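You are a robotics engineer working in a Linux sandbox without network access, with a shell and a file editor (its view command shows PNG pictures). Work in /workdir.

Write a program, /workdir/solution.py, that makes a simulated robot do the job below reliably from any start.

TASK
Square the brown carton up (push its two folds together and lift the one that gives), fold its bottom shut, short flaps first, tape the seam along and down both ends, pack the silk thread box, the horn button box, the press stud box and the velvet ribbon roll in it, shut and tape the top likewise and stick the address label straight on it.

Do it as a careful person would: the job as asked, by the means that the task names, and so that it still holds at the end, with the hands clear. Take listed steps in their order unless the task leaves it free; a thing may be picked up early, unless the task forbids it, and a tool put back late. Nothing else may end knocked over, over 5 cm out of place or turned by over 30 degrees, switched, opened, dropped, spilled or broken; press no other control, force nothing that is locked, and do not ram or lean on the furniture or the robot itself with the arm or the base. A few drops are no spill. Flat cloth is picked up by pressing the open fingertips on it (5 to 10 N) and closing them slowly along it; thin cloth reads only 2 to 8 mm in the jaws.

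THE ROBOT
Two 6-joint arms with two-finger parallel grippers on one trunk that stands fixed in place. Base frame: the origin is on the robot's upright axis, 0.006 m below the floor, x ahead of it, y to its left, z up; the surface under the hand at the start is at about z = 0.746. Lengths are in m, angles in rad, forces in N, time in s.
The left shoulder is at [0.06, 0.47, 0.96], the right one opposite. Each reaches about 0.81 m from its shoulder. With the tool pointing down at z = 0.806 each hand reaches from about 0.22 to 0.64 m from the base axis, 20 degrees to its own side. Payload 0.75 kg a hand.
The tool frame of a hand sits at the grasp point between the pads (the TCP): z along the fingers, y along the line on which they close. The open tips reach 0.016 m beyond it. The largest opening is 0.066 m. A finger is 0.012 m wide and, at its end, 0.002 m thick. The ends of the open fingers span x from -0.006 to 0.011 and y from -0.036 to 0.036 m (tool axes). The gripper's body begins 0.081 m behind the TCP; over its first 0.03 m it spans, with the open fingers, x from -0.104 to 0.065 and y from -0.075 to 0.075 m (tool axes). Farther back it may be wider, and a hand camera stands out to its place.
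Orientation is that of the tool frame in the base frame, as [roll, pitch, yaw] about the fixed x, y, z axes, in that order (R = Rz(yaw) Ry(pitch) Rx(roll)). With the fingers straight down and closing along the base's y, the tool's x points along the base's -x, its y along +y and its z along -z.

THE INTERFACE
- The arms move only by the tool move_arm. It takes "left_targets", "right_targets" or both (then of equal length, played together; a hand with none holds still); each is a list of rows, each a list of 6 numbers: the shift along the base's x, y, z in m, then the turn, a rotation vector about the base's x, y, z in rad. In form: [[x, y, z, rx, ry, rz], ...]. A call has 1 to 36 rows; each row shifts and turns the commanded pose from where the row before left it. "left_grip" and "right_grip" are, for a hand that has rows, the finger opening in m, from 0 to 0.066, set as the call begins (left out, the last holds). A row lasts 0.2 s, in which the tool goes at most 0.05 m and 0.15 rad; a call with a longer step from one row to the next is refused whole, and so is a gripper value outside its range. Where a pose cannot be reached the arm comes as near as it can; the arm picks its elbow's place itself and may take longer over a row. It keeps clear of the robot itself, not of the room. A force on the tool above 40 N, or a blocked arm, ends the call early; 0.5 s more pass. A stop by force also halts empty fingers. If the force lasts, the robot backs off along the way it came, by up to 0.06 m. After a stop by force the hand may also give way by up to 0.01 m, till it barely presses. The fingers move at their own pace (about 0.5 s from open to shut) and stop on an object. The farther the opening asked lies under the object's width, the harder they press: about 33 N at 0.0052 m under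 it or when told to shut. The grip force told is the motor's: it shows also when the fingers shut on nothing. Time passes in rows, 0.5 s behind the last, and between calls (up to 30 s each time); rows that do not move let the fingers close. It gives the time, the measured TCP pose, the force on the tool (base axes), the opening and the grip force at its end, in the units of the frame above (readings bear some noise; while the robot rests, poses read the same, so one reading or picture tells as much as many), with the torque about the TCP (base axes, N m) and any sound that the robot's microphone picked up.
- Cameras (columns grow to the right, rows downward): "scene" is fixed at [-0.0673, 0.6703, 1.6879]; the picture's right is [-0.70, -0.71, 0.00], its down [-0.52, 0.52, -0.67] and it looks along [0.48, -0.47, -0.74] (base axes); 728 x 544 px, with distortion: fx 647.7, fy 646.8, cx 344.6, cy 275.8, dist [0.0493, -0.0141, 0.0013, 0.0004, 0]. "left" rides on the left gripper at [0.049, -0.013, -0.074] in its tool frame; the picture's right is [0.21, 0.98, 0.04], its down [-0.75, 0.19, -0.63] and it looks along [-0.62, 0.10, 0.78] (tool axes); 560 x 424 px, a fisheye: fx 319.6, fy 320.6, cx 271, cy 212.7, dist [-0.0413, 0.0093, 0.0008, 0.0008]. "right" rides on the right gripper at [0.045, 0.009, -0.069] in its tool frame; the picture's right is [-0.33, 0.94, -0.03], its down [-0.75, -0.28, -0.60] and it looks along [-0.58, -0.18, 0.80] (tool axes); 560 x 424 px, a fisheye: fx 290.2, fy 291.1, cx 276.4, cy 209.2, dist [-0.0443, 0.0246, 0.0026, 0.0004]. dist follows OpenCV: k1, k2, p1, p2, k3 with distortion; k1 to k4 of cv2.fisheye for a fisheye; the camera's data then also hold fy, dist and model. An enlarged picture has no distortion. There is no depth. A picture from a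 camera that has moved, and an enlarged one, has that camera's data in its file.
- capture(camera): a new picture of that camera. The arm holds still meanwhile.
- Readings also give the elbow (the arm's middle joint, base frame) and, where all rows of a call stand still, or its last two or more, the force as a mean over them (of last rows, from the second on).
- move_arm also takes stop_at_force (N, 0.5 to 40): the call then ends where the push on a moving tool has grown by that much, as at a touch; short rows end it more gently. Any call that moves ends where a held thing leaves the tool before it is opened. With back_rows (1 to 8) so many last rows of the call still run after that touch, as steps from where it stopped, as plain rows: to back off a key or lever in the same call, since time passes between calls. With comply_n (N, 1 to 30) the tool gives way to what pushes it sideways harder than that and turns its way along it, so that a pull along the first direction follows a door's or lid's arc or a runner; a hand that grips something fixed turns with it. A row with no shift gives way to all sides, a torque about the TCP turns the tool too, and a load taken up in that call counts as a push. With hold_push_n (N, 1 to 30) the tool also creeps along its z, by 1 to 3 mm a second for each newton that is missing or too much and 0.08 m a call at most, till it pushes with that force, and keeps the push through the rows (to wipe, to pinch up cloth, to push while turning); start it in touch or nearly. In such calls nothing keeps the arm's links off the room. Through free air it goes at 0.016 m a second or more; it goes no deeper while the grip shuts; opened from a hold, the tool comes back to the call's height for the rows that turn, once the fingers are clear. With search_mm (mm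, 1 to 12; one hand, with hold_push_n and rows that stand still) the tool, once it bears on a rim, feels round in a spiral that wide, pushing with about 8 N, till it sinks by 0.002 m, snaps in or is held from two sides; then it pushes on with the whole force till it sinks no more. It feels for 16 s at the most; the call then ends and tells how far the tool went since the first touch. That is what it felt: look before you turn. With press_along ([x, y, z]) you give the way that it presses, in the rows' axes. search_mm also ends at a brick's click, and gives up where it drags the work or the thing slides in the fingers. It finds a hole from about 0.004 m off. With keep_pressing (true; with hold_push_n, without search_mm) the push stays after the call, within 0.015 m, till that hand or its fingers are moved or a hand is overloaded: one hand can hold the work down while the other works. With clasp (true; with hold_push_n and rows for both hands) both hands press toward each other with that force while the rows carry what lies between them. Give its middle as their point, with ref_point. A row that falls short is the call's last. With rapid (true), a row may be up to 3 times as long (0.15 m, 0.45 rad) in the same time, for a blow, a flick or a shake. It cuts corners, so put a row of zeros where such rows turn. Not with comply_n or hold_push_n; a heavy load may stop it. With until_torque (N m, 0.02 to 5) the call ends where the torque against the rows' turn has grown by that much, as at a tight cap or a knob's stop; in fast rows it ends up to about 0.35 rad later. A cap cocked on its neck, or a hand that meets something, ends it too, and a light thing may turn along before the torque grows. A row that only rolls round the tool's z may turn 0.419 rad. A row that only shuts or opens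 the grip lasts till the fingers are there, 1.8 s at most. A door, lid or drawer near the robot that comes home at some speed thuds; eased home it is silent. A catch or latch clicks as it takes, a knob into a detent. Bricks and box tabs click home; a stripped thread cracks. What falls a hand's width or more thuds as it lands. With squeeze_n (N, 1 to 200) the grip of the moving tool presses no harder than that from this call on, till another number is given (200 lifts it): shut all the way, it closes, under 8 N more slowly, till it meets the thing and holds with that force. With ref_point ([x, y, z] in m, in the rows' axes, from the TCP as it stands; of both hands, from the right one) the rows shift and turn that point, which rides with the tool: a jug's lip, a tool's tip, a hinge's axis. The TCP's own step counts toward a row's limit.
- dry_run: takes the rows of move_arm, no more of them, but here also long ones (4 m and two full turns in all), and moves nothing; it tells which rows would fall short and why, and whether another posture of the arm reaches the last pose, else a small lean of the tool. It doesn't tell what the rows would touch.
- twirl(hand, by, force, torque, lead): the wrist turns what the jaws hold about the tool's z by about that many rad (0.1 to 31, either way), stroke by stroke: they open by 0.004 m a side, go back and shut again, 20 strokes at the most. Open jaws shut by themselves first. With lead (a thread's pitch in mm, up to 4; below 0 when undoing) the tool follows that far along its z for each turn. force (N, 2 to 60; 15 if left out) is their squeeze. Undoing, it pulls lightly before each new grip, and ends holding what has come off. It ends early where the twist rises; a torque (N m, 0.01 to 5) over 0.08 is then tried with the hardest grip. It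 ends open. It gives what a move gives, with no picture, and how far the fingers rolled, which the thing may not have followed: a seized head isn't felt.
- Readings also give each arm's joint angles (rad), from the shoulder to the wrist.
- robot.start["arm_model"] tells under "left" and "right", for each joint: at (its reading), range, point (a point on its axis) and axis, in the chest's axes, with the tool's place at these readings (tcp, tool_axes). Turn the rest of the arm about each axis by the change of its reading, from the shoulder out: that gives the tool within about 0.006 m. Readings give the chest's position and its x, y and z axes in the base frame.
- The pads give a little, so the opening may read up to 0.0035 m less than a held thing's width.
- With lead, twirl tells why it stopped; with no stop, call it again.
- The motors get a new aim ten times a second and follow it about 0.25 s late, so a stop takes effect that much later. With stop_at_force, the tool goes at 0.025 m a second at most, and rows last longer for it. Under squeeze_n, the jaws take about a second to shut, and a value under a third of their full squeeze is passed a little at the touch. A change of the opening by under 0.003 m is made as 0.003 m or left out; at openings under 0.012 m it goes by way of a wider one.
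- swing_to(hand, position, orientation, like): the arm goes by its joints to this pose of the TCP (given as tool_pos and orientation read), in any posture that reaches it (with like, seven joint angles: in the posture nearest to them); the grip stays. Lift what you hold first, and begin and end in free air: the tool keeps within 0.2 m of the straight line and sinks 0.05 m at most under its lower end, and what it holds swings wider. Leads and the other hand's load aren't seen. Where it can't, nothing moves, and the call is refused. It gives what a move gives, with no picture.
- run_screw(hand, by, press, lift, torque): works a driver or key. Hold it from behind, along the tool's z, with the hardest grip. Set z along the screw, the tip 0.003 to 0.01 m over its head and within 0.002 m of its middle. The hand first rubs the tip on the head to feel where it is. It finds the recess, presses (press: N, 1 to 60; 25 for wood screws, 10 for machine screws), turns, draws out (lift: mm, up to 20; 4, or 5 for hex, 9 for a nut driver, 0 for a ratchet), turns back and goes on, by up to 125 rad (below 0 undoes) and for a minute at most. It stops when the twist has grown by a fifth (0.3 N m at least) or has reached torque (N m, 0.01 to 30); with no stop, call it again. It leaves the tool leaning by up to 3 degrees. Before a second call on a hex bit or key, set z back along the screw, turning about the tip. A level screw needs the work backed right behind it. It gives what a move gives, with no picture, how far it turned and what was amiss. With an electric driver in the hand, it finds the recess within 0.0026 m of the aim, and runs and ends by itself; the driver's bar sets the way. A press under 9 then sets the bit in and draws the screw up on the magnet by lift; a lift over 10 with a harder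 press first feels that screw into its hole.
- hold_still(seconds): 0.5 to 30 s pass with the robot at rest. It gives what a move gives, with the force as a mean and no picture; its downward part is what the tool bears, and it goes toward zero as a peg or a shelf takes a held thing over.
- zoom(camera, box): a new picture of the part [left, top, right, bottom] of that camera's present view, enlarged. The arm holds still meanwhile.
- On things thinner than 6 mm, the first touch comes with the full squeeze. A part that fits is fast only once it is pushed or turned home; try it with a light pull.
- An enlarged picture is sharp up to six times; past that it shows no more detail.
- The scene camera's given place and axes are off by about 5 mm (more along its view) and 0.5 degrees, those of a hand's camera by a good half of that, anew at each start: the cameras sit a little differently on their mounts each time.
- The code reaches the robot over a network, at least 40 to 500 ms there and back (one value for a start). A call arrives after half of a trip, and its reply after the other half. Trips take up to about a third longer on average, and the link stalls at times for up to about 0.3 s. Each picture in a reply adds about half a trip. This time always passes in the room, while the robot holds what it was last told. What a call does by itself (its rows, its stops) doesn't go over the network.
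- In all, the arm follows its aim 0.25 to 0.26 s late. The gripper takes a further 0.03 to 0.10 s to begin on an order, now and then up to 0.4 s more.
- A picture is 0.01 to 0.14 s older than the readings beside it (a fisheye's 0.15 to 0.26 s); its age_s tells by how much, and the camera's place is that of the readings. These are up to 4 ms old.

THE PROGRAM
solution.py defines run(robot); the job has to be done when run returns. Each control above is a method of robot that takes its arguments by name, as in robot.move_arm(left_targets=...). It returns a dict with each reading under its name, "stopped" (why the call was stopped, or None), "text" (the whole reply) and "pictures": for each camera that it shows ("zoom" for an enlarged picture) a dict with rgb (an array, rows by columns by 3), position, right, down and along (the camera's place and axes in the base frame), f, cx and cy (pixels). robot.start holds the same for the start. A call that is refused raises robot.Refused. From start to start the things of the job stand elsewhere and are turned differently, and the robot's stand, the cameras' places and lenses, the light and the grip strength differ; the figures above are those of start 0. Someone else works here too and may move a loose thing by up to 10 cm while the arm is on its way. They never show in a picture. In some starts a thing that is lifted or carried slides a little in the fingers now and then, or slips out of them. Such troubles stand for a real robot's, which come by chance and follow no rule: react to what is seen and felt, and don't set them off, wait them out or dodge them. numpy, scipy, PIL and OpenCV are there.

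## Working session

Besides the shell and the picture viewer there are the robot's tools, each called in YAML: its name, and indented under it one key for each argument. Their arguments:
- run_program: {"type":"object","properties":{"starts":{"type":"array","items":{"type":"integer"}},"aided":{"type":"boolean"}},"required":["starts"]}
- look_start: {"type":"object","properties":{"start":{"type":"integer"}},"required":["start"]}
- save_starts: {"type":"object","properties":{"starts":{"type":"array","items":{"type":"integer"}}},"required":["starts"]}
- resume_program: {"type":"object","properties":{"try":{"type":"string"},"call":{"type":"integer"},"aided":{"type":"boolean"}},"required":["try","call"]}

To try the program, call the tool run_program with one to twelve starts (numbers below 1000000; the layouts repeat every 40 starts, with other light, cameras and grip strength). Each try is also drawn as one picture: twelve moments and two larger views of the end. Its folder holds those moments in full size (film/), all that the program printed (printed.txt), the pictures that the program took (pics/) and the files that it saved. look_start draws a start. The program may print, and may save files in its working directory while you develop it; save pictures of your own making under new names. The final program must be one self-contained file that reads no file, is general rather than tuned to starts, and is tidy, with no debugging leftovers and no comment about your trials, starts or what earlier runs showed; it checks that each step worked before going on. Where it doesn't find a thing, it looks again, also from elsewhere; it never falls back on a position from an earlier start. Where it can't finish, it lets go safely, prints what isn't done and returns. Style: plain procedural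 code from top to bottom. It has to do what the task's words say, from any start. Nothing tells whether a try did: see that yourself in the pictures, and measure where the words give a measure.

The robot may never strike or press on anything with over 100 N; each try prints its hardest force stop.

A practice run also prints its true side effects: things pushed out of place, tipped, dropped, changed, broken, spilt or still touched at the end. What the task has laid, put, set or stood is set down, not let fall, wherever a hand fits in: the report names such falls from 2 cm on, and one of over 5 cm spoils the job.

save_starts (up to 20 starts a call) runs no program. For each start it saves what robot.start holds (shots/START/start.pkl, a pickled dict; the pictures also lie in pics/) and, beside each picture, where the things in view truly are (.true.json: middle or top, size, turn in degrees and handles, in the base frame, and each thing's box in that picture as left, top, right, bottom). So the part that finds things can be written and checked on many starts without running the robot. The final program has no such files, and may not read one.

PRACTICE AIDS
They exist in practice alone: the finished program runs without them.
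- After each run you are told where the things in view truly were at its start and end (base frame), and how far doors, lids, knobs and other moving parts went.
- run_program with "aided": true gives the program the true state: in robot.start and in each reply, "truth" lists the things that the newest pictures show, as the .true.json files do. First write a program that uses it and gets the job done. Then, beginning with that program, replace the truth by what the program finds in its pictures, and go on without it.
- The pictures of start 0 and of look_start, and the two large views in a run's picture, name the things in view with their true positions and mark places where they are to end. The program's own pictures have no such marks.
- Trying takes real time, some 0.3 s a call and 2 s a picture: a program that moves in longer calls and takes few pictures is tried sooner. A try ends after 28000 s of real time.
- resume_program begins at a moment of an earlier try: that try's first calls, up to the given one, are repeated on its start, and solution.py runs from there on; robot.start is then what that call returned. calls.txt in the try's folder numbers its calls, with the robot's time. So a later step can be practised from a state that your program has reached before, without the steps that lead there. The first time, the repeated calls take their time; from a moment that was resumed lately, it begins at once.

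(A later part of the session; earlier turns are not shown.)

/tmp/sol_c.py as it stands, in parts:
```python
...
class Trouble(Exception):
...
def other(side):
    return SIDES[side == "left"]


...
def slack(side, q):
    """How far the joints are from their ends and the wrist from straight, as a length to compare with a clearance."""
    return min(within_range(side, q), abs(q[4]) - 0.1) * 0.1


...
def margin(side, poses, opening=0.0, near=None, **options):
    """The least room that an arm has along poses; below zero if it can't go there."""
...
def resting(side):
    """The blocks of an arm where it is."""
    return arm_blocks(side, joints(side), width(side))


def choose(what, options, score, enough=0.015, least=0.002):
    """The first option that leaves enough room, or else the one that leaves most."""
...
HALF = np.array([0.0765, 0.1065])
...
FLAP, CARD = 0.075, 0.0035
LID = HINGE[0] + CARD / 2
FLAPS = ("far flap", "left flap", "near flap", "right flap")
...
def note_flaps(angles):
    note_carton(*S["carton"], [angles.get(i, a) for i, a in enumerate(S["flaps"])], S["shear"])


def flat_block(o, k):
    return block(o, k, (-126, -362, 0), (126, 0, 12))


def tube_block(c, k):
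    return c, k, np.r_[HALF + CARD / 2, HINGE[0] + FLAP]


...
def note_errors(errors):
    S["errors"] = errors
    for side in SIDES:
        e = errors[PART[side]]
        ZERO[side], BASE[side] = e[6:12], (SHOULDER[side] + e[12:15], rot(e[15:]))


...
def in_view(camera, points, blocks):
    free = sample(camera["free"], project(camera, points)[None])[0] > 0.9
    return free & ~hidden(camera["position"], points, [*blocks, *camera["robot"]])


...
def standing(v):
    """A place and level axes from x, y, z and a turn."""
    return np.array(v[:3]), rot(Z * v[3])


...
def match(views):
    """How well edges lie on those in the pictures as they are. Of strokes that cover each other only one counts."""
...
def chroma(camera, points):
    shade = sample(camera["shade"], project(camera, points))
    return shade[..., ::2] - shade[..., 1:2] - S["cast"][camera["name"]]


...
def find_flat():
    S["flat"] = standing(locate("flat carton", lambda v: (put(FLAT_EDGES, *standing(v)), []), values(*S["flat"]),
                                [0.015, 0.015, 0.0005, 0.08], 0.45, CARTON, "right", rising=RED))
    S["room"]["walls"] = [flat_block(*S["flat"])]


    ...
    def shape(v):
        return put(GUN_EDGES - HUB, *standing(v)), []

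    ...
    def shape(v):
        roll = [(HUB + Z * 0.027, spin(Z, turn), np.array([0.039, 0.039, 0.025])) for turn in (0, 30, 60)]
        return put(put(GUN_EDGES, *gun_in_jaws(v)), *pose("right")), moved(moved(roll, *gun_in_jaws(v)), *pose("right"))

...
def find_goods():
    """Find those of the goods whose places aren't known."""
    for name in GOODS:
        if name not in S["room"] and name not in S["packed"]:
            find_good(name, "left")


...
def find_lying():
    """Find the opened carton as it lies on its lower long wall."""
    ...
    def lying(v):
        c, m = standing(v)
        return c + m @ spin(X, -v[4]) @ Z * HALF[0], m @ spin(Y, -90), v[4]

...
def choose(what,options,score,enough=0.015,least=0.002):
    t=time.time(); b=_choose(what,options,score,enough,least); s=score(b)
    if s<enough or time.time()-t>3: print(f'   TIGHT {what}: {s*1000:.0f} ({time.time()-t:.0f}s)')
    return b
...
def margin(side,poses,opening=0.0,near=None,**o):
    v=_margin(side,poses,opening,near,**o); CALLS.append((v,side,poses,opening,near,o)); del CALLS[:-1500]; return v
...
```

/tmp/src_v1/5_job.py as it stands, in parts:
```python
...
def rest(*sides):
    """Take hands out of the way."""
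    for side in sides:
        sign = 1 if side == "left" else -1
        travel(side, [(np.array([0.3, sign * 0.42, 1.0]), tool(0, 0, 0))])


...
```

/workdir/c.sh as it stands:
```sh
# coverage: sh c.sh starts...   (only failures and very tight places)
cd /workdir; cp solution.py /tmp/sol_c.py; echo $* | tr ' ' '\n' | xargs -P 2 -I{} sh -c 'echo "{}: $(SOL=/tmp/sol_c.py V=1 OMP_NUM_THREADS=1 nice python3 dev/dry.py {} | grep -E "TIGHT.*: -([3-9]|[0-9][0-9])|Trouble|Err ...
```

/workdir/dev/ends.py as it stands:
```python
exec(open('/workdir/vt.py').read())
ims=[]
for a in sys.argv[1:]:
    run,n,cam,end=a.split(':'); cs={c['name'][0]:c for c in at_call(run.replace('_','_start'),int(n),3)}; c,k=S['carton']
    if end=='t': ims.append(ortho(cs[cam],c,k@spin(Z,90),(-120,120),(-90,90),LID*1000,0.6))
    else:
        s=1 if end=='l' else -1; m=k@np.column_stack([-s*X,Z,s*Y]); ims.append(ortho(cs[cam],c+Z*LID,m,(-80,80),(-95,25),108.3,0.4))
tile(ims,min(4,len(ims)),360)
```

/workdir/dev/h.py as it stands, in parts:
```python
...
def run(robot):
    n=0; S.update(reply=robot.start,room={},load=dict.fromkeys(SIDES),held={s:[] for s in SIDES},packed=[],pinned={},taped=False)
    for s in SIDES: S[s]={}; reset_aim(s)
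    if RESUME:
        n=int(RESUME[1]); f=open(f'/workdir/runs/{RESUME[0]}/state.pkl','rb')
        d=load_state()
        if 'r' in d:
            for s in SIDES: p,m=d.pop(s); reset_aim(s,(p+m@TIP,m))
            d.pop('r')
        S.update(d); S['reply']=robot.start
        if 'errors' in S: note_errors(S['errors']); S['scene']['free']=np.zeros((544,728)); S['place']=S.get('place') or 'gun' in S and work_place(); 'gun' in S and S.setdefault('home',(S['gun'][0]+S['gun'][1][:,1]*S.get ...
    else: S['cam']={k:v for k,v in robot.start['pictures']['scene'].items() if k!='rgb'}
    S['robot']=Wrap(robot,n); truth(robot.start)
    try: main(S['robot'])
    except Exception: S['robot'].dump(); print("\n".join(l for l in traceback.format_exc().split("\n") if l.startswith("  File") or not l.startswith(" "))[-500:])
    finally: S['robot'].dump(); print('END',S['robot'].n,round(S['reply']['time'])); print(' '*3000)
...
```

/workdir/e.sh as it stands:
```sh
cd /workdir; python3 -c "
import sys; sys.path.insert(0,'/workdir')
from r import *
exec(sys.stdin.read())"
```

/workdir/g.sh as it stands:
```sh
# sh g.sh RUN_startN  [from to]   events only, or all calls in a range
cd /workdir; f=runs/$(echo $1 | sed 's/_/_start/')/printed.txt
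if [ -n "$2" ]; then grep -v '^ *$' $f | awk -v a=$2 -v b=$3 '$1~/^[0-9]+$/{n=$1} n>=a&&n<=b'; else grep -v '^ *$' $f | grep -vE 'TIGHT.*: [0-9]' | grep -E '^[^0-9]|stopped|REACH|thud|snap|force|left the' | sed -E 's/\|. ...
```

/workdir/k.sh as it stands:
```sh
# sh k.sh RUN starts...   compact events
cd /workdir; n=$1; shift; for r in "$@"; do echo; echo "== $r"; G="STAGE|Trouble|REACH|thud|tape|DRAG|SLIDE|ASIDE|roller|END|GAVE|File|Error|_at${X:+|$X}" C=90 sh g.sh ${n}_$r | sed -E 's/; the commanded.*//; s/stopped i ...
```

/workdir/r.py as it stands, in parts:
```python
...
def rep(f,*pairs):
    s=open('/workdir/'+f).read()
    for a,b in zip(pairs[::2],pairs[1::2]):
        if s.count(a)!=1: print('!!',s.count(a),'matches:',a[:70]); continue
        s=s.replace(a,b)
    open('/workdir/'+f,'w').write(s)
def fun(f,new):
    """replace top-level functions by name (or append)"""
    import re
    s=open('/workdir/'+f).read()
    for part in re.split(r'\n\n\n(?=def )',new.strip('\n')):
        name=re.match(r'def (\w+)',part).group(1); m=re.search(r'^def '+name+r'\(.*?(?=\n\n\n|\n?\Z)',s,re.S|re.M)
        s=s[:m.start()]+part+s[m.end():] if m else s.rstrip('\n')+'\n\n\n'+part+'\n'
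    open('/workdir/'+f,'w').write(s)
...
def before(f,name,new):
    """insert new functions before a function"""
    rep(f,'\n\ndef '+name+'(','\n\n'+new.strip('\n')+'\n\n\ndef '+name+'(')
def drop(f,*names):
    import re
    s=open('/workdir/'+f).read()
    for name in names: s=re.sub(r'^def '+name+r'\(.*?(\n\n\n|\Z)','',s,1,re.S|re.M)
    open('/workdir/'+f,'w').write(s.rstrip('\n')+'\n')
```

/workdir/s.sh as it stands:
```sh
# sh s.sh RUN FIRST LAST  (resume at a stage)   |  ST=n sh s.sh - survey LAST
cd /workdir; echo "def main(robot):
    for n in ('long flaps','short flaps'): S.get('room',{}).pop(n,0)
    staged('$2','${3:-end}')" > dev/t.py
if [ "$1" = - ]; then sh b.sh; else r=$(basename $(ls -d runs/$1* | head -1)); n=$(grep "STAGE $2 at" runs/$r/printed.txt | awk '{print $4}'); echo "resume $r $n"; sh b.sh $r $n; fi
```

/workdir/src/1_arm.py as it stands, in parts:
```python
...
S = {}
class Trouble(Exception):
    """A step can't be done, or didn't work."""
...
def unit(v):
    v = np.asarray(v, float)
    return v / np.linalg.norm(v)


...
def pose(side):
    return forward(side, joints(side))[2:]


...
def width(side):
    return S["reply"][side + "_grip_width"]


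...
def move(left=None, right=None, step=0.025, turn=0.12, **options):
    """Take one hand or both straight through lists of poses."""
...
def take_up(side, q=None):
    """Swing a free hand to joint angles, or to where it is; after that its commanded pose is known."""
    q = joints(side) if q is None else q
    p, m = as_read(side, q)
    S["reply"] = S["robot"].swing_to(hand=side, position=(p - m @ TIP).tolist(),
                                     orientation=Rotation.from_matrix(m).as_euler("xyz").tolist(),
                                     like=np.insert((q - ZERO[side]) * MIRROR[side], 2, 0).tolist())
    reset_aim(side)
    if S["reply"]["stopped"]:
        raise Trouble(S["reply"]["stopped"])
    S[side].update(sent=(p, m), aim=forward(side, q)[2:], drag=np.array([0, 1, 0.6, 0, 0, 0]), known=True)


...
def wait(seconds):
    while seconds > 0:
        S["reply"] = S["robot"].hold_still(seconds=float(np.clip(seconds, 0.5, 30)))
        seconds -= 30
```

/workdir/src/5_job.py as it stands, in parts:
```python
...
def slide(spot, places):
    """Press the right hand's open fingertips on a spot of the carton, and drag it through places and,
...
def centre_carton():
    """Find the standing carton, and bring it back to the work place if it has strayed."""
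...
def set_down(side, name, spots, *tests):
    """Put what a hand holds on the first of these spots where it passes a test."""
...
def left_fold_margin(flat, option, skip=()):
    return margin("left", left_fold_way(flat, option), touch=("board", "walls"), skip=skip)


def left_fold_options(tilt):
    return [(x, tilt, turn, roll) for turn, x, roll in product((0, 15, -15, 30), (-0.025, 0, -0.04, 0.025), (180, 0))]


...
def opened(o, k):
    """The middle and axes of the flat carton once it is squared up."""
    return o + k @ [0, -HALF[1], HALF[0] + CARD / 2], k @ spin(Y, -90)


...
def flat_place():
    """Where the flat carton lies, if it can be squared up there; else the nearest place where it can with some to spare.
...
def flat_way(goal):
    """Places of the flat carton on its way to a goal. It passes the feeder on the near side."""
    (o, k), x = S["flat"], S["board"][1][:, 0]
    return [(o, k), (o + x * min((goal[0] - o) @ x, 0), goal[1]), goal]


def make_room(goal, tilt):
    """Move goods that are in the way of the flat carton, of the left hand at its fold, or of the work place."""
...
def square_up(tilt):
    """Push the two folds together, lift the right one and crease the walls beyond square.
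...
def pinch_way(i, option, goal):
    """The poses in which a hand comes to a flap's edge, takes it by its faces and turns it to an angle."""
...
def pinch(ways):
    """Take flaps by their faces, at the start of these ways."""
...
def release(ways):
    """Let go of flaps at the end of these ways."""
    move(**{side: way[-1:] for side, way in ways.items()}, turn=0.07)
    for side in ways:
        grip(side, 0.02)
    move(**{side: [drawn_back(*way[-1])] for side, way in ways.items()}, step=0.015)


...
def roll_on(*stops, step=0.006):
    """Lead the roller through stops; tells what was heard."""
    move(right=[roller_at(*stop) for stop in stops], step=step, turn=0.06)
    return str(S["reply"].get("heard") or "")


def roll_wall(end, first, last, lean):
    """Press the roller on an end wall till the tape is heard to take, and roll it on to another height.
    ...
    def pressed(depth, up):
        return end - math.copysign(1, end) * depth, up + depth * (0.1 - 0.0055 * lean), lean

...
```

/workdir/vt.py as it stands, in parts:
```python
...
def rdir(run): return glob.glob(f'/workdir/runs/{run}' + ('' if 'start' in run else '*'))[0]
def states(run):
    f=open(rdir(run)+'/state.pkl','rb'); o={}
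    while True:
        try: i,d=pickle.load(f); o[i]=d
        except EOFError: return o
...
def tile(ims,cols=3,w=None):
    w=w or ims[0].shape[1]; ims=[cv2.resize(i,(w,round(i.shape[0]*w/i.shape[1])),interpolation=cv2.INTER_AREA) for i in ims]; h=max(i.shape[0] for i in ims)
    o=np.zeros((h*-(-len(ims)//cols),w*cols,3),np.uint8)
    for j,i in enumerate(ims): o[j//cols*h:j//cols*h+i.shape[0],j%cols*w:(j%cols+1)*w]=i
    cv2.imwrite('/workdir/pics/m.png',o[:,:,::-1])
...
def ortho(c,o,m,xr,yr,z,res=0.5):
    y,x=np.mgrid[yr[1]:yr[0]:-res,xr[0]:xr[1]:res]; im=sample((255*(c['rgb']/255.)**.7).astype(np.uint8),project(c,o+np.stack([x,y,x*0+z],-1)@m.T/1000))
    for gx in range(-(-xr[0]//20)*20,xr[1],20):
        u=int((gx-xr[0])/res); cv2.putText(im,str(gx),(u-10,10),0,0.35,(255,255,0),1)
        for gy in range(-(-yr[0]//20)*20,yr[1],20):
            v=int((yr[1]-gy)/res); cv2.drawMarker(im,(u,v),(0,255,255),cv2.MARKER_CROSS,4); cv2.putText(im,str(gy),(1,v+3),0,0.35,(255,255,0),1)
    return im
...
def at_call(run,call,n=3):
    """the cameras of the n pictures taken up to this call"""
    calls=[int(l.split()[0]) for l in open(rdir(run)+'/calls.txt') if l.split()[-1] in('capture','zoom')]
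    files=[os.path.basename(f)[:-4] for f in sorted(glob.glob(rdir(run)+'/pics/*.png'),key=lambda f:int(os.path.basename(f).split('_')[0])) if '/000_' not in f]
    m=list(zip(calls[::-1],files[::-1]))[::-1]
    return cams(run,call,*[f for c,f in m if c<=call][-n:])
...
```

```bash
cd /workdir && sh k.sh 100 1 2 3 4 5 6 7 8 | sed -E 's/SURVEY 0;THINGS [0-9]+;//; s/roller q0\.[0-9]+\/[0-9]+ \[[-0-9,]+\] \[[-0-9,]+\] //g' | cut -c1-1500
```

```text
== 1
SQUARE 122;ASIDE velve;STAND 166;BRACE 180;SEAL1 194;DRAG gun [30,-1,0] 16;slip [1,-5,0];slip [0,-15,0];tape -6 -7 -5 37 38 35 64 65 65 65 64 63 61 61 61 40 39;tape 21 18 16 38 37 36 59 58 57 57 57 57 58 58 60 41 40;ASIDE 328;TURN 332;OPEN 356;SILK 397;HORN 441;PRESS 482;VELVET 525;SEAL2 566;slip [0,-4,0];slip [0,-17,0];tape - - - 39 39 38 59 59 61 62 62 61 61 59 59 34 33;tape 43 37 27 40 38 38 57 54 53 53 54 55 55 56 57 41 40;TIDY 692;DRAG gun [-27,-5,0] -27;PEEL 709;_at q0.07/92 label None;LABEL 730;_at q0.72/162 label -0.08248394655386086;END 756;END 756 1798;
== 2
SQUARE 118;ASIDE velve;SLIDE [-19,0,0] 0;STAND 169;BRACE 183;SEAL1 198;slip [0,-4,-1];slip [0,-17,0];tape - - - 38 41 37 51 51 53 53 53 53 52 52 37 36 36;tape 22 18 18 39 40 38 48 47 44 43 43 42 41 40 40 41 42;ASIDE 325;TURN 329;OPEN 351;SILK 391;HORN 417;PRESS 458;VELVET 499;SEAL2 539;slip [0,-3,-1];slip [0,-17,0];tape - - - 42 40 41 49 49 50 51 52 52 52 51 33 30 29;tape 37 36 33 41 40 40 47 45 42 42 41 40 38 40 40 40 41;TIDY 659;PEEL 664;_at q0.07/69 label None;LABEL 685;_at q0.63/150 label -0.7856131068780436;END 709;END 709 1568;
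== 3
SQUARE 121;ASIDE silk;SLIDE [-34,32,0] 0;ASIDE velve;STAND 188;BRACE 204;SEAL1 220;slip [0,-4,-1];slip [0,-17,0];tape - - - 72 71 69 82 80 79 77 75 74 68 68 60 55 53;tape 51 50 50 72 69 67 82 80 80 79 76 73 69 65 61 57 58;ASIDE 346;TURN 351;OPEN 375;SILK 416;ASIDE velve;HORN 473;PRESS 513;VELVET 555;SEAL2 598;slip [0,-4,-1];slip [0,-16,0];tape - - - 69 64 68 79 73 70 69 69 68 68 67 66 54 55;tape 49 46 38 66 68 65 81 74 74 72 68 62 58 57 56 57 57;TIDY 725;PEEL 730;_at q0.23/108 label None;LABEL 751;_at q0.65/162 label 0.12375667803951818;END 775;END 775 1690;
== 4
SQUARE 118;ASIDE silk;SLIDE [-79,30,0] -1;STAND 173;BRACE 187;SEAL1 202;slip [0,-2,0];slip [0,-14,0];tape 27 26 27 56 58 40 66 66 68 68 67 66 65 63 46 42 40;ASIDE 323;TURN 327;OPEN 353;SILK 393;HORN 440;PRESS 481;VELVET 525;! row 6 (left hand): the held thing left the tool;! a hand fell short;558x R[379 14 931] e[0 0 0] F[-8 -17 5] g65.1 REACH right hand out of reach, approached as;2x ! Refused('it found no way there; nothing moved');GAVE UP velvet;END 572 1172;
== 5
SQUARE 118;! a hand fell short;138x L[409 87 825] e[0 0 0] F[2 1 3] R[452 -122 897] e[0 0 0] F[10 6 0] REACH left hand out;3x ! the flat carton can't be found;GAVE UP square;END 212 410;
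== 6
SQUARE 119;ASIDE velve;STAND 166;BRACE 183;SEAL1 198;slip [-1,-4,0];slip [0,-15,0];tape 25 24 23 40 40 38 56 56 58 57 57 57 55 55 55 42 42;ASIDE 321;TURN 325;OPEN 348;SILK 383;HORN 428;PRESS 474;VELVET 517;SEAL2 559;slip [-1,-5,0];slip [0,-15,0];tape 24 23 26 36 37 36 58 58 59 58 59 58 58 57 56 43 43;TIDY 682;PEEL 686;_at q0.34/108 label None;LABEL 707;_at q0.67/162 label -0.2358533315825986;END 731;END 731 1535;
== 7
SQUARE 114;STAND 143;BRACE 157;SEAL1 171;slip [0,-4,0];slip [0,-16,0];tape 10 12 11 38 40 37 53 52 52 52 51 51 49 49 50 36 37;ASIDE 289;TURN 294;OPEN 318;SILK 357;HORN 397;PRESS 437;VELVET 479;SEAL2 540;slip [0,-4,0];slip [0,-14,-1];tape 25 24 22 37 5 -1 49 51 50 51 50 49 49 49 49 27 26;tape 34 33 26 34 5 -1 46 44 44 42 41 41 42 41 43 42 45;tape 43 43 34 36 7 1 48 46 47 49 48 48 48 48 48 47 49;! the tape has a gap;slip [0,-4,-1];slip [0,-15,-1];tape 24 24 22 36 6 0 50 50 51 52 50 49 48 48 49 29 26;tape 34 30 23 34 4 1 46 45 42 41 41 42 41 42 43 44 45;tape 44 40 33 36 7 1 50 48 49 50 51 51 51 49 50 49 50;! the tape has a gap;slip [1,-3,0];slip [0,-14,-1];tape 24 24 23 36 34 33 49 49 50 51 50 50 49 49 48 28 26;TIDY 856;PEEL 861;_at q0.11/105 label None;LABEL 882;_at q0.66/162 label 0.2835129013633028;END 906;END 906 2185;
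== 8
SQUARE 115;ASIDE velve;SLIDE [-7,0,0] -7;STAND 167;BRACE 182;SEAL1 196;4x ! the short flaps don't stay in;GAVE UP seal1;END 324 665;
```

```bash
cd /workdir && C=200 sh g.sh 100_8 196 232; echo; C=400 sh g.sh 100_4 548 572; echo;  C=420 sh g.sh 100_5 134 146
```

```text
196 R[376 -133 1025] e[0 0 -2] F[1 1 -4] g19.5 
STAGE seal1 at 196
197 R[238 -308 1096] e[1 1 -3] F[4 2 3] g65.9 
198 L[238 121 1216] e[-2 2 1] F[-4 6 -10] g65.9 
 carton q0.56/1049 [1,-3] 4 at [13,-15] 0 sh 2 fl -2 28 1 0 
204 R[482 -293 1035] e[0 0 -1] F[1 0 3] 
205 L[338 -100 1035] e[-2 2 -2] F[2 -1 3] 
206 L[337 -100 990] e[-2 2 -1] F[1 -1 3] R[483 -294 981] e[1 -1 -3] F[2 0 3] 
207 L[367 -136 942] e[1 0 19] F[-4 5 15] R[444 -239 931] e[6 -2 8] 2d F[4 -8 12] | W92 c[320,-198,886] y-56 LB=84 
209 L[341 -101 1034] e[1 1 -2] F[2 -12 -2] R[483 -291 1034] e[1 2 -2] F[-9 0 -1] | W92 c[323,-199,886] y-56 LB=49 
210 R[239 -308 1096] e[1 1 -3] F[5 3 5] g65.9 
211 L[240 120 1215] e[1 1 0] F[0 -1 -4] g65.9 
 carton q0.57/1035 [0,-4] 4 at [-11,17] -2 sh 2 fl -1 50 1 4 
Trouble: the short flaps don't stay in
217 R[238 -308 1096] e[1 1 -3] F[5 2 5] g65.9 
219 L[240 120 1215] e[0 1 0] F[0 -2 -4] g65.9 
220 R[238 -308 1096] e[1 1 -3] F[5 3 4] g65.9 
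221 L[240 120 1215] e[0 1 0] F[1 -2 -4] g65.9 
 carton q0.58/1035 [0,-4] 4 at [-11,17] -2 sh 2 fl -1 50 1 4 
226 R[450 -262 1034] e[-1 0 -2] F[-11 0 -1] 
227 L[330 -84 1035] e[-1 2 -1] F[1 0 2] 
228 L[330 -83 983] e[-1 3 -1] F[-1 -2 2] R[450 -263 983] e[-1 0 -2] F[2 1 2] 
229 L[346 -101 930] e[2 2 7] F[0 -2 6] R[413 -210 928] e[2 -3 5] F[4 -4 10] | W88 c[284,-154,886] y-63 LB=95 
231 L[330 -84 1035] e[-1 1 -2] F[1 -2 -3] R[451 -263 1034] e[0 0 -2] F[-11 0 -2] | W87 c[285,-154,886] y-62 LB=56 
232 R[238 -309 1097] e[0 0 -2] F[5 3 4] g65.9 

548 L[370 61 816] e[-1 1 2] F[-4 8 2] g46.4 
549 L[371 62 763] e[0 2 2] F[-3 3 6] g46.4 
550 L[370 63 760] e[0 3 -2] F[-4 6 3] g58.4 
551 L[356 60 828] e[1 -1 -2] F[0 2 -5] g58.4 
552 R[243 -305 1095] e[0 0 0] F[0 1 3] g65.9 
553 R[244 -306 1095] e[0 0 0] F[4 3 5] g65.9 
 carton q0.58/708 [-1,1] 2 at [-1,-7] -3 sh 1 fl -34(-31) -25 -37 -33? 
Trouble: a hand fell short
558 R[379 14 931] e[0 0 0] F[-8 -17 5] g65.1 REACH right hand out of reach, approached as far as the arm can: row 17 (row 17: the arm would meet the other arm; short by 0.007 m and 0.0 rad) 
560 R[379 14 931] e[0 0 0] F[-6 -16 6] g65.1 
562 L[359 64 827] e[3 4 -3] 2d F[4 3 -9] g58.4 
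Trouble: Refused('it found no way there; nothing moved')
565 R[379 14 931] e[0 0 0] F[-6 -17 6] g65.1 
567 L[359 64 827] e[3 4 -3] 2d F[3 2 -8] g58.4 
Trouble: Refused('it found no way there; nothing moved')
570 R[379 14 931] e[0 0 0] F[-6 -16 7] g65.1 
GAVE UP velvet
572 L[359 64 827] e[3 4 -3] 2d F[3 3 -8] g58.4 
END 572 1172

134 L[416 79 748] e[4 8 2] F[-10 19 13] R[486 -259 826] e[9 -15 5] 2d F[0 -11 -1] | W32 c[477,-22,747] y-79 t0 
135 L[410 82 790] e[-2 6 -7] F[4 -4 -6] R[475 -217 866] e[3 -6 1] F[0 -5 -4] | W65 c[471,-17,767] y-78 t11 
136 L[414 83 939] e[4 6 1] F[-2 5 -3] R[444 -66 883] e[7 -13 -6] F[-7 -15 -3] | W135 c[460,44,843] y-80 t68 
Trouble: a hand fell short
138 L[409 87 825] e[0 0 0] F[2 1 3] R[452 -122 897] e[0 0 0] F[10 6 0] REACH left hand out of reach, approached as far as the arm can: row 21 (row 21: the arm can't take that pose from this posture; short by 0.009 m and 0.017 rad) | W108 c[468,-4,785] y-79 t22 
140 R[452 -122 896] e[-1 0 -1] F[9 6 0] | W108 c[468,-4,785] y-79 t21 
142 L[392 106 905] e[-3 5 -12] F[0 0 -6] | W92 c[468,-11,747] y-78 t0 
```

```bash
cd /workdir && grep -n "roller q" runs/100_start7/printed.txt | cut -c1-30; awk '/STAGE seal2/{f=1} f' runs/100_start7/printed.txt | grep -E "^[0-9]+ R" | awk '/rip, rip, rip, rip/{c=17} c>0{print; c--; if(c==0) print "--"}' | sed -E 's/\|.*//; s/ +/ /g; s/\[ /[/g' | cut -c1-100
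```

```text
144:   roller q0.70/106 [-1,1,
175:   roller q0.74/37 [0,0,0]
427:   roller q0.67/100 [-6,1,
459:   roller q0.77/97 [1,1,-1
495:   roller q0.66/99 [-2,1,-
526:   roller q0.76/97 [0,1,0]
564:   roller q0.68/97 [-6,1,-
596:   roller q0.78/95 [0,1,0]
626 R[365 -100 1043] e[3 0 11] 2d F[0 -6 7] g21.9 heard: rip, rip, rip, rip 
627 R[317 -34 1032] e[3 0 6] 2d F[0 -8 4] g22.2 heard: rip, rip 
628 R[250 51 974] e[-2 -1 -9] 2d F[1 -11 -3] g21.9 
629 R[253 48 938] e[-2 -1 -9] 1d F[0 0 -1] g21.9 
630 R[254 48 945] e[0 -1 -2] 1d F[0 10 -8] g21.9 
631 R[255 49 946] e[0 0 -1] 0d F[0 2 -9] g21.9 
632 R[263 35 956] e[-4 3 -2] 1d F[-2 14 -7] g21.9 heard: rip 
633 R[265 32 912] e[-5 4 -1] 2d F[-2 3 -2] g21.9 
634 R[298 -17 962] e[-10 7 -2] 2d F[-2 13 -3] g22.2 
635 R[314 -39 978] e[-11 9 4] 3d F[-3 13 0] g22.5 
636 R[326 -54 986] e[-12 11 7] 3d F[-4 13 3] g22.5 
637 R[314 -36 973] e[-2 0 -5] 1d F[-2 -7 -5] g22.2 
638 R[504 -295 1092] e[-1 0 -8] 1d F[-7 -1 -8] g22.2 heard: snap 
640 R[397 -518 874] e[-1 1 -4] 1d F[1 0 -1] g21.9 
644 R[396 -518 815] e[-2 1 -3] 1d F[-1 -1 0] g21.9 
645 R[397 -519 816] e[-1 0 -2] 1d F[0 0 -5] g21.9 
646 R[398 -518 793] e[0 0 -1] 1d F[1 0 2] g21.9 
--
722 R[366 -99 1041] e[4 -1 9] 2d F[0 -6 7] g21.9 heard: rip, rip, rip, rip 
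723 R[315 -32 1031] e[2 0 6] 2d F[0 -9 3] g22.2 heard: rip, rip 
724 R[247 52 973] e[-2 0 -10] 2d F[1 -12 -4] g21.9 
725 R[251 48 937] e[-1 -1 -11] 1d F[-2 0 -1] g21.9 
726 R[251 48 945] e[-1 -1 -3] 1d F[-1 7 -8] g21.9 
727 R[252 50 951] e[1 1 3] 0d F[-1 11 -7] g21.9 
728 R[260 35 958] e[-5 3 0] 2d F[-2 13 -8] g21.9 heard: rip 
729 R[262 32 914] e[-5 4 0] 2d F[-2 4 -1] g21.9 
730 R[296 -17 963] e[-10 7 -1] 2d F[-3 14 -2] g22.2 
731 R[312 -38 979] e[-12 9 5] 3d F[-5 14 1] g22.5 
732 R[325 -54 986] e[-12 11 8] 3d F[-4 13 3] g22.8 
733 R[313 -34 972] e[-2 0 -6] 1d F[-2 -8 -5] g22.2 
734 R[505 -291 1091] e[-2 0 -9] 1d F[-8 0 -8] g21.9 heard: snap 
736 R[397 -518 874] e[-1 1 -5] 1d F[0 -1 0] g21.9 
740 R[398 -519 815] e[-1 0 -3] 1d F[0 -1 0] g21.9 
741 R[397 -518 815] e[-2 0 -4] 1d F[4 -2 -7] g21.9 
742 R[396 -519 817] e[-2 0 -1] 1d F[1 -1 -7] g21.9 
--
820 R[363 -96 1042] e[3 0 9] 2d F[-1 -6 6] g21.9 heard: rip, rip, rip, rip 
821 R[313 -31 1031] e[2 0 4] 2d F[0 -8 4] g22.2 heard: rip, rip 
822 R[243 53 974] e[-3 0 -9] 1d F[1 -10 -4] g21.9 
823 R[246 49 937] e[-2 -1 -11] 1d F[0 1 -2] g21.9 
824 R[248 51 947] e[0 1 -2] 0d F[-1 0 -9] g21.9 
825 R[257 35 955] e[-5 2 -3] 1d F[-3 13 -6] g21.9 
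826 R[258 33 957] e[-6 4 -3] 1d F[-2 14 -6] g21.9 
827 R[259 30 959] e[-7 4 -3] 2d F[-3 14 -7] g22.2 heard: rip 
828 R[262 28 912] e[-7 5 -3] 2d F[-4 4 0] g22.5 heard: rip, snap, rip 
829 R[297 -20 965] e[-12 9 0] 2d F[-4 13 -1] g22.8 
830 R[314 -41 980] e[-13 11 5] 3d F[-4 12 3] g23.1 
831 R[327 -58 988] e[-12 11 9] 4d F[-4 13 5] g23.4 
832 R[309 -34 971] e[-3 -1 -7] 1d F[-1 -8 -4] g22.5 
833 R[504 -288 1089] e[-2 0 -11] 1d F[-8 0 -7] g22.2 heard: snap 
835 R[396 -517 873] e[-2 2 -6] 1d F[1 0 0] g21.9 
839 R[397 -518 815] e[-2 1 -4] 1d F[1 0 0] g21.9 
840 R[397 -518 815] e[-2 1 -4] 0d F[2 -1 -7] g21.9 
--
```

```bash
cd /workdir && cat > dev/tapes.py <<'EOF'
import sys,re,glob
for r in sys.argv[1:]:
  for f in sorted(glob.glob(f'/workdir/runs/{r}_*/printed.txt')):
    L=[l.split('|')[0] for l in open(f)]; i=0
    for i,l in enumerate(L):
        if 'roller q' in l and re.match(r'\d+ L',L[i+1]) and 'g66' in L[i+1]:
            o=[]
            for m in L[i+2:i+90]:
                if m.strip().startswith('tape'): o.append(' => '+' '.join(m.split()[1:7])); break
                if 'Trouble' in m: o.append(m[:40]); break
                if re.match(r'\d+ L',m): o.append('|') if o and o[-1]!='|' else 0
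                elif re.match(r'\d+ R',m) and o.count('|')<2:
                    h=m.split('heard:')[1] if 'heard' in m else ''; e=[int(x) for x in re.search(r'e\[(.*?)\]',m).group(1).split()]
                    o.append((''.join(w.strip()[0] for w in h.split(','))+f'{round((e[0]**2+e[1]**2)**.5)} ') if h else '.')
            print(f.split('/')[3].replace('start',''),''.join(o))
EOF
python3 dev/tapes.py 097 099 100
```

```text
099_1 ......r6 r7 .r1 rr3 |rrrr4 rr3 ......r9 r8 ....s1 | => -7 -7 -5 37 37 36
100_1 ......r9 r7 .r4 rr2 |rrrr5 rr5 .....r6 r7 ....s2 | => -6 -7 -5 37 38 35
100_1 .....r7 r5 .r3 rr2 |rrrr3 rr0 ......r8 rsr8 ....s4 | => - - - 39 39 38
100_6 ........r9 r9 .r4 rr2 |rrrr4 rr4 .......r9 rsr8 r16 ...s0 | => 24 23 26 36 37 36
100_7 .....r7 r7 .r1 rr3 |rrr4 rr4 .....r8 r7 ....s2 | => 10 12 11 38 40 37
100_7 .....r6 r6 .r2 rr1 |rrrr3 rr3 ....r5 .....s1 | => 25 24 22 37 5 -1
```

```bash
cd /workdir && sed -i "s/and 'g66' in L\[i+1\]/and 'g6' in L[i+1]/; s/L=\[l.split('|')\[0\] for l in open(f)\]/L=[l.split('|')[0] for l in open(f) if 'TIGHT' not in l]/" dev/tapes.py; python3 dev/tapes.py 097 099 100
```

```text
099_1 ......r6 r7 .r1 rr3 |rrrr4 rr3 ......r9 r8 ....s1 | => -7 -7 -5 37 37 36
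099_1 ......r8 r7 .r1 rr2 |rrrr3 rr3 .....r7 r7 ....s4 | => -7 -7 -5 37 38 36
099_1 ......r8 r8 .r1 rr4 |rrrr3 rr4 .....r9 r8 ....s5 | => -7 -7 -5 37 38 36
099_1 ......r7 r7 .r1 rr5 |rrrr4 rr5 .....r9 r7 ....s6 |Trouble: stopped in row 19 (right hand):
099_2 .......r8 r9 .r0 rr2 |rrrr6 rr4 .....r7 r8 ....s2 | => - - - 40 41 40
099_4 ......r9 r9 .r3 rr1 |rrrr4 rr1 ....r6 r6 ....s1 | => 18 21 26 59 59 57
100_1 ......r9 r7 .r4 rr2 |rrrr5 rr5 .....r6 r7 ....s2 | => -6 -7 -5 37 38 35
100_1 .....r7 r5 .r3 rr2 |rrrr3 rr0 ......r8 rsr8 ....s4 | => - - - 39 39 38
100_2 .....r8 ..r3 rr2 |rrrr6 rr5 ......r9 r8 ....s2 | => - - - 38 41 37
100_2 .....r7 r6 .r1 rr1 |rrrr2 rr1 .....r9 rsr9 ....s3 | => - - - 42 40 41
100_3 .......r8 r9 .r1 rr3 |rrrr3 rrr2 .....r12 r11 ....s1 | => - - - 72 71 69
100_3 .......r9 r9 .r3 rr2 |rrrr5 rr4 ....r10 rsr10 ....s3 | => - - - 69 64 68
100_4 ......r9 r8 .r1 rr3 |rrrr4 rr2 ....r6 r6 ....s1 | => 27 26 27 56 58 40
100_6 .........r9 ..r1 rr3 |rrrr5 rr3 .......r9 r7 ....s2 | => 25 24 23 40 40 38
100_6 ........r9 r9 .r4 rr2 |rrrr4 rr4 .......r9 rsr8 r16 ...s0 | => 24 23 26 36 37 36
100_7 .....r7 r7 .r1 rr3 |rrr4 rr4 .....r8 r7 ....s2 | => 10 12 11 38 40 37
100_7 .....r6 r6 .r2 rr1 |rrrr3 rr3 ....r5 .....s1 | => 25 24 22 37 5 -1
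100_7 .....r8 r5 .r3 rr2 |rrrr4 rr2 ....r6 .....s2 | => 24 24 22 36 6 0
100_7 .....r8 r5 .r2 rr1 |rrrr3 rr2 .....r8 rsr9 ....s2 | => 24 24 23 36 34 33
```

```bash
cd /workdir && for r in 2 6 3; do ls runs/100_start$r/ | grep tape | tr '\n' ' '; echo; done; a=$(ls runs/100_start2/ | grep tape | tail -1 | cut -c2-4); b=$(ls runs/100_start6/ | grep tape | tail -1| cut -c2-4); c=$(ls runs/100_start3/ | grep tape | tail -1| cut -c2-4); python3 dev/ends.py 100_2:$a:l:l 100_6:$b:l:l 100_3:$c:l:l 100_3:$c:r:r; grep -E -B4 -A6 "rip, snap, rip" runs/100_start6/printed.txt | cut -c1-150
```

```text
652 R[266 33 965] e[-5 3 -1] 1d F[-2 15 -6] g22.5   
653 R[268 30 966] e[-6 3 -1] 1d F[-3 16 -7] g22.8   
654 R[270 27 968] e[-7 3 -1] 1d F[-3 15 -6] g23.4   
655 R[271 25 971] e[-7 5 0] 2d F[-4 15 -6] g23.7   heard: rip 
656 R[275 22 918] e[-6 5 -2] 2d F[-4 4 0] g24.3   heard: rip, snap, rip 
657 R[310 -23 977] e[-11 12 7] 4d F[-5 15 2] g24.3   heard: rip 
658 R[327 -45 992] e[-12 13 12] 4d F[-4 15 4] g24.3   | W90 c[466,-126,813] y-52 t90 BB=90 BT=90 FB=90 FT=90 LB=90 LT=90 RB=90 RT=90 
659 R[ 340 -62 1000] e[-11 13 15] 4d F[-3 14 7] g24.3   | W90 c[467,-126,813] y-52 t90 BB=90 BT=90 FB=90 FT=90 LB=90 LT=90 RB=90 RT=90 
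660 R[317 -33 979] e[-2 0 -6] 0d F[-2 -8 -4] g23.1   
661 R[ 513 -288 1097] e[ 0 0 -9] 1d F[-7 -1 -7] g22.2   heard: snap 
662 L[432 -73 895] e[ 0 1 -3] 0d F[10 -8 -6] g0.0   Traceback (most recent call last):
  File "/workdir/dev/ends.py", line 4, in <module>
    run,n,cam,end=a.split(':'); cs={c['name'][0]:c for c in at_call(run.replace('_','_start'),int(n),3)}; c,k=S['carton']
                                                                                              ~~~^^^
ValueError: invalid literal for int() with base 10: ''
```

View /workdir/pics/m.png

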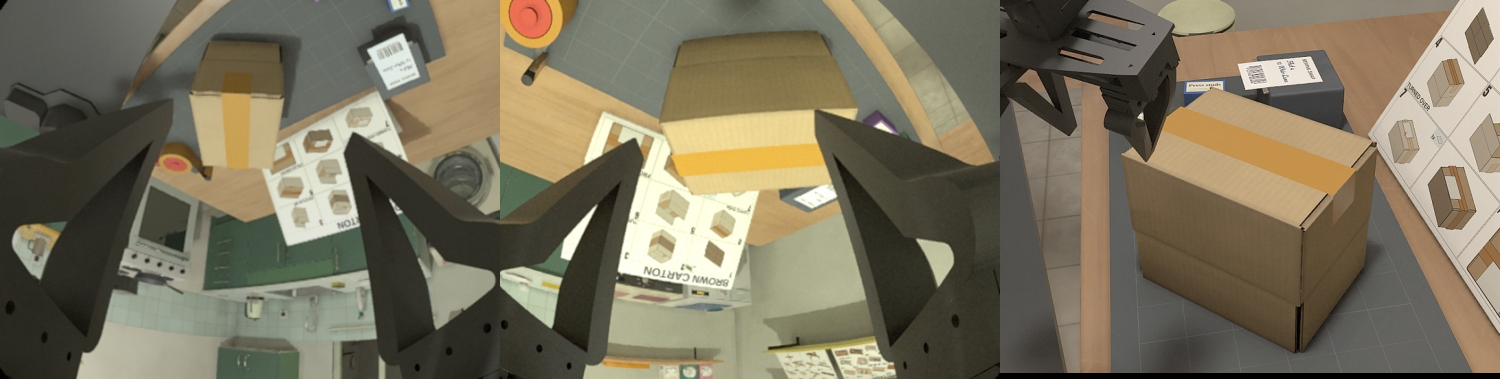

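```bash
cd /workdir && python3 dev/ends.py 100_2:659:l:l 100_6:682:l:l 100_3:725:l:l 100_3:725:r:r
```

```text
(no output)
```

View /workdir/pics/m.png

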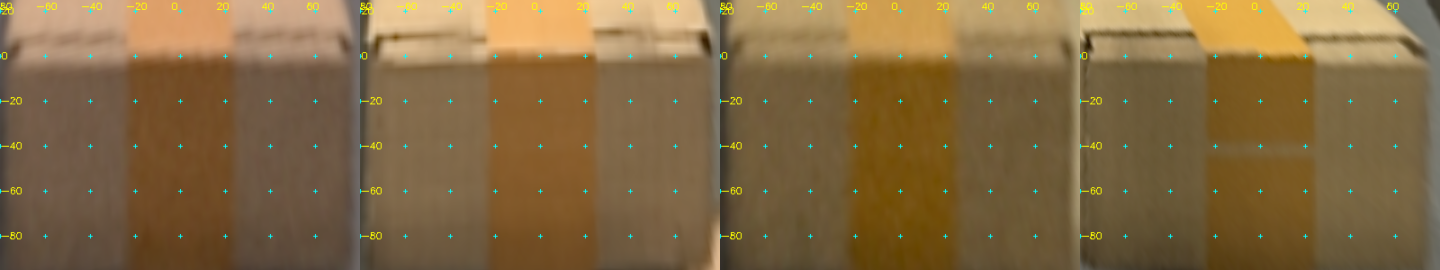

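```bash
cd /workdir && cat > dev/tails.py <<'EOF'
exec(open('/workdir/vt.py').read())
import re
ims=[]
for run in sys.argv[1:]:
    run=run.replace('_','_start'); st=states(run); n=0; rips=[]; done=True
    for l in open(rdir(run)+'/printed.txt'):
        if re.match(r'\d+ ',l): n=int(l.split()[0])
        if 'heard' in l and ('rip' in l or 'snap' in l):
            S.update(st[n]); note_errors(S['errors']); c,k=S['carton']; p,m=pose('right'); r=((p+m@S['roller'][0]-c)@k-Z*LID)*1000
            if abs(r[1])>108 and r[2]<0: rips.append(''.join(w.strip()[0] for w in l.split('|')[0].split('heard:')[1].split(','))+str(np.round(r).astype(int).tolist()).replace(' ',''))
            done=False
        if l.strip().startswith('tape') and not done:
            cs=at_call(run,n+4,3); c,k=S['carton']; o=[]
            for s in (-1,1):
                best=None
                for cam in cs:
                    zs=np.arange(5,75,2.); pts=c+np.array([[(x,s*0.1083,LID-z/1000) for x in (-.01,-.005,.005,.01,-.055,-.045,.045,.055)] for z in zs])@k.T
                    if unit(cam['position']-pts[0,0])@k[:,1]*s>0.25 and in_view(cam,pts.reshape(-1,3),[]).all():
                        t=chroma(cam,pts)@[.5,-.85]; t=t[:,:4].mean(1)-t[:,4:].mean(1)
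                        if t[2:8].mean()>0.1 and (best is None or t[2:8].mean()>best[0]): best=t[2:8].mean(),zs[np.argmax(np.r_[t[:-1]<t[2:8].mean()*0.6,True]&(zs>10))]
                o.append(best and best[1])
            if o[0]: print(run,*rips,o); rips=[]; done=True
EOF
python3 dev/tails.py 100_1 100_2 100_3 100_4 100_6 100_7 099_2 097_12 097_13
```

```text
100_start1 r[-1,-113,-35] r[1,113,-12] r[0,110,-59] [np.float64(37.0), np.float64(57.0)]
100_start1 r[-3,-113,-35] r[0,115,-10] rsr[-1,110,-60] [np.float64(37.0), np.float64(73.0)]
100_start2 r[-2,-115,-38] r[0,115,-11] r[0,111,-58] [np.float64(39.0), np.float64(57.0)]
100_start2 r[-2,-114,-38] r[-2,115,-14] rsr[-2,111,-60] [np.float64(39.0), np.float64(73.0)]
100_start3 r[-1,-109,-37] r[-2,118,-13] r[-2,115,-62] [np.float64(59.0), np.float64(59.0)]
100_start3 r[-1,-113,-36] r[-1,120,-13] rsr[-1,117,-59] [np.float64(39.0), np.float64(73.0)]
100_start4 r[-5,-113,-36] r[-1,120,-15] r[-2,117,-58] [np.float64(61.0), np.float64(37.0)]
100_start6 [np.float64(41.0), np.float64(55.0)]
100_start6 r[4,116,-51] [np.float64(41.0), np.float64(73.0)]
100_start7 r[-3,-115,-37] r[-1,114,-12] r[-2,110,-61] [np.float64(41.0), np.float64(57.0)]
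100_start7 r[-3,-114,-38] r[1,119,-15] [np.float64(41.0), np.float64(19.0)]
100_start7 r[-3,-114,-37] r[1,120,-13] [np.float64(41.0), np.float64(21.0)]
100_start7 r[-3,-114,-38] r[-1,115,-13] rsr[0,112,-61] [np.float64(41.0), np.float64(73.0)]
099_start2 r[0,-113,-35] r[0,117,-12] r[-1,114,-58] [np.float64(39.0), np.float64(57.0)]
097_start12 r[-4,-111,-35] r[0,122,-16] r[0,120,-60] [np.float64(59.0), np.float64(59.0)]
097_start12 r[-2,-118,-35] r[-5,-110,-15] r[-1,119,-12] rsr[0,117,-59] [np.float64(37.0), np.float64(73.0)]
097_start13 r[-2,-114,-37] r[-2,-116,-34] r[2,116,-13] r[3,114,-60] [np.float64(57.0), np.float64(55.0)]
097_start13 r[-2,-118,-36] r[-6,-110,-14] r[1,117,-14] rsr[2,115,-58] [np.float64(37.0), np.float64(73.0)]
```

```bash
cd /workdir && n=$(grep -B1 -m1 " gun q" runs/100_start2/printed.txt | head -1 | cut -d' ' -f1); cat > /tmp/a.py <<EOF
exec(open('/workdir/vt.py').read())
cs=at_call('100_start2',$n+4,3); g,k=S['gun']
tile([ortho([c for c in cs if c['name']=='right'][0],g,k,(-20,180),(-90,70),50,0.35)],1)
EOF
python3 /tmp/a.py
```

```text
(no output)
```

View /workdir/pics/m.png

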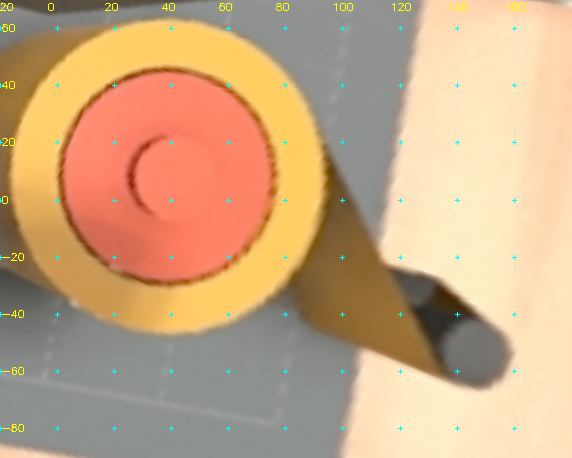

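```bash
cd /workdir && cp -r src bak/src_100 && sh e.sh <<'EOF'
rep(R,'''            found.append((min(slack(side, q) for q in qs), qs))
''','''            found.append((min(slack(side, q) if q[4] * bend > 0 else -0.01 for q in qs), qs))
''','''    if not S[side]["known"]:
        take_up(side)
''','''    if not S[side]["known"]:
        with suppress(S["robot"].Refused):
            take_up(side)
''')
rep(J,'''    x, tilt, turn, roll = option
''','''    x, tilt, away, turn, roll = option
''','''        (0.04, 0.13, 38), (0.03, 0.05, 44))]''','''        (0.04, 0.13, away - 6), (0.03, 0.05, away))]''',
'''    return [(x, tilt, turn, roll) for turn, x, roll in product((0, 15, -15, 30), (-0.025, 0, -0.04, 0.025), (180, 0))]''',
'''    return [(x, tilt, away, turn, roll) for turn, x, roll, away in product((0, 15, -15, 30), (-0.025, 0, -0.04, 0.025), (180, 0), (44, 39, 34))]''')
rep(J,'''    """Take one of the goods, looking at it again from just above."""
''','''    """Take one of the goods, looking at it again from just above."""
    rest(other(side))
''','''    set_down(side, name, spots, *tests)
    rest(side)
''','''    set_down(side, name, spots, *tests)
''','''margin(side, way[-1:], width(side)), least=-0.9)''','''margin(side, way[-1:], width(side), beside=resting(other(side))), least=-0.9)''')
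drop(J,'brace','stiffen')
before(J,'hold_seam','''
def crease(i):
    """Take a short flap by its faces and crease it inward."""
    options = product((60, 56, 52, 48, 44), product((0, 0.02, -0.02, 0.035, -0.035), (0, 10, -10, 20, -20), (1, -1)))
    goal, option = choose(f"crease the {FLAPS[i]}", options, lambda both: margin(
        "right", pinch_way(i, both[1], both[0]), 0.02, skip=FLAPS[i:i + 1]), 0.004)
    way = pinch_way(i, option, goal)
    pinch({"right": way})
    move(right=way[2:], turn=0.07)
    wait(10)
    release({"right": pinch_way(i, option, 0.55 * goal)})
    note_flaps({i: 0.5 * goal})
''')
before(J,'shut_flaps','''
def stiffen():
    """Crease the short flaps. They then give more easily than the open tube shears or slides."""
    centre_carton()
    for i in (1, 3):
        if S["flaps"][i] < 12:
            crease(i)
            centre_carton()
    if min(S["flaps"][1::2]) < 8:
        raise Trouble("the short flaps haven't taken a crease")
''')
rep(J,'''            if min(S["flaps"][1::2]) < 35:
                raise''','''            if min(S["flaps"][1::2]) < 35:
                stiffen()
                raise''','"creasing the first flap"','"creasing the short flaps"')
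rep(J,'''            along = pressed(depth + (9 if last > first else 4), 0)[0]
''','''            along = pressed(max(depth, 16) + 9, 0)[0]
''','''    roll_wall(-end, -36, -8, 0)
''','''    roll_wall(-end, -48, -8, 0)
''','''    along = roll_wall(end, -14, -54, lean)
    for lean in (-35, -25, -18):
        if "snap" in roll_on((along, -54, lean)):
            break
    roll_on((end + 25, -54, lean), step=0.01)
    S["taped"] = True
    roll_on((end + 25, 50, lean), (0, 70, -10), (-end, 70, 0), step=0.02)
''','''    along = roll_wall(end, -14, -48, lean)
    roll_on((along + 4, -48, -30))
    roll_on((end + 25, -48, -25), step=0.01)
    S["taped"] = True
    roll_on((end + 25, 50, -18), (0, 70, -10), (-end, 70, 0), step=0.02)
''','''[(-160, -30, 0), (-95, -35, 0),''','''[(-160, -30, 0), (-95, -46, 0),''')
rep(V,'(0.013, 0.024, 0.035)','(0.012, 0.03, 0.048)','from 35 mm down one end','from 48 mm down one end')
rep(V,'''range(-15, 61, 15))]''','''range(-15, 91, 15))]''','''        if found.mean() > 0.35:
            return lying(v)
''','''        if found.mean() > 0.35:
            c, m = standing(v)
            S["flat"] = c + m @ [0, HALF[1], -CARD / 2], m
            S["room"]["walls"] = [flat_block(*S["flat"]), *shape(v)[1]]
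            return lying(v)
''')
EOF
grep -n "def square_up" -A16 src/5_job.py | tail -8
```

```text
320-    for side in SIDES:
321-        travel(side, ways[side], 0.0)
322-    find_flat()
323-    if np.linalg.norm(S["flat"][0] - o) > 0.008 or np.linalg.norm(aim("right")[0] - right) > 0.1:
324-        raise Trouble("the flat carton has been moved")
325-    move([(left + Z * 0.02, left_axes)], [(right + Z * 0.02, right_axes)])
326-    move([(left - Z * 0.005, left_axes)], [(right - Z * 0.001, right_axes)], step=0.004)
327-    left[2], floor = pose("left")[0][2] - 0.003, pose("right")[0][2]
```

```bash
cd /workdir && sh e.sh <<'EOF'
rep(J,'''    find_flat()
    if np.linalg.norm(S["flat"][0] - o) > 0.008''','''    (find_lying if S["lifted"] else find_flat)()
    if np.linalg.norm(S["flat"][0] - o) > 0.008''','''def square_up(tilt):''','''def square_up():''',
'''left_fold_options(tilt), lambda option: left_fold_margin(flat, option), 0.01)''','''left_fold_options(S["tilt"]), lambda option: left_fold_margin(flat, option), 0.01)''',
'''        raise Trouble("neither fold gives")
''','''        raise Trouble("neither fold gives")
    S["lifted"], S["room"]["walls"] = True, [tube_block(*opened(o, k))]
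''','''    S["room"]["walls"] = [tube_block(*opened(o, k))]

''','''
''','pinned={}, taped=False)','pinned={},\n             lifted=False, taped=False)')
before(J,'erect','''
def lay_out():
    """Bring the flat carton to where both hands have room at its folds."""
    find_flat()
    find_goods()
    for _ in range(4):
        goal, S["tilt"] = flat_place()
        make_room(goal, S["tilt"])
        if goal is S["flat"]:
            break
        slide(flat_block(*S["flat"])[0] + Z * 0.006, flat_way(goal))
        rest("right")
        find_flat()
''')
fun(J,'''
def erect():
    for _ in range(2):
        if S["lifted"]:
            rest("left", "right")
            if abs(find_lying()[2]) < 35:
                return
        else:
            lay_out()
        square_up()
    raise Trouble("the carton has sprung back")
''')
EOF
sed -i 's/pinned={},taped=False)/pinned={},taped=False,lifted=False)/' dev/h.py
ST=5 sh s.sh - survey end; time (SW=-4 sh c.sh $(seq 0 19))
```

```text
END 400 1080
0: 
1: [seal1] DRAG gun [30,-1,0] 16; 
2: 
3: 
4: 
5: 
6: [horn] move the right hand: -5; [velvet] move the right hand: -8; 
7: 
8: 
9: 
10: 
11: 
12: [seal1] DRAG gun [15,-30,0] 16; [tidy] DRAG gun [-15,30,0] -16; 
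13: 
14: [press] move the right hand: -5; 
15: 
16: 
17: 
18: 
19: 
real	6m28.941s
user	12m29.551s
sys	0m1.097s
```

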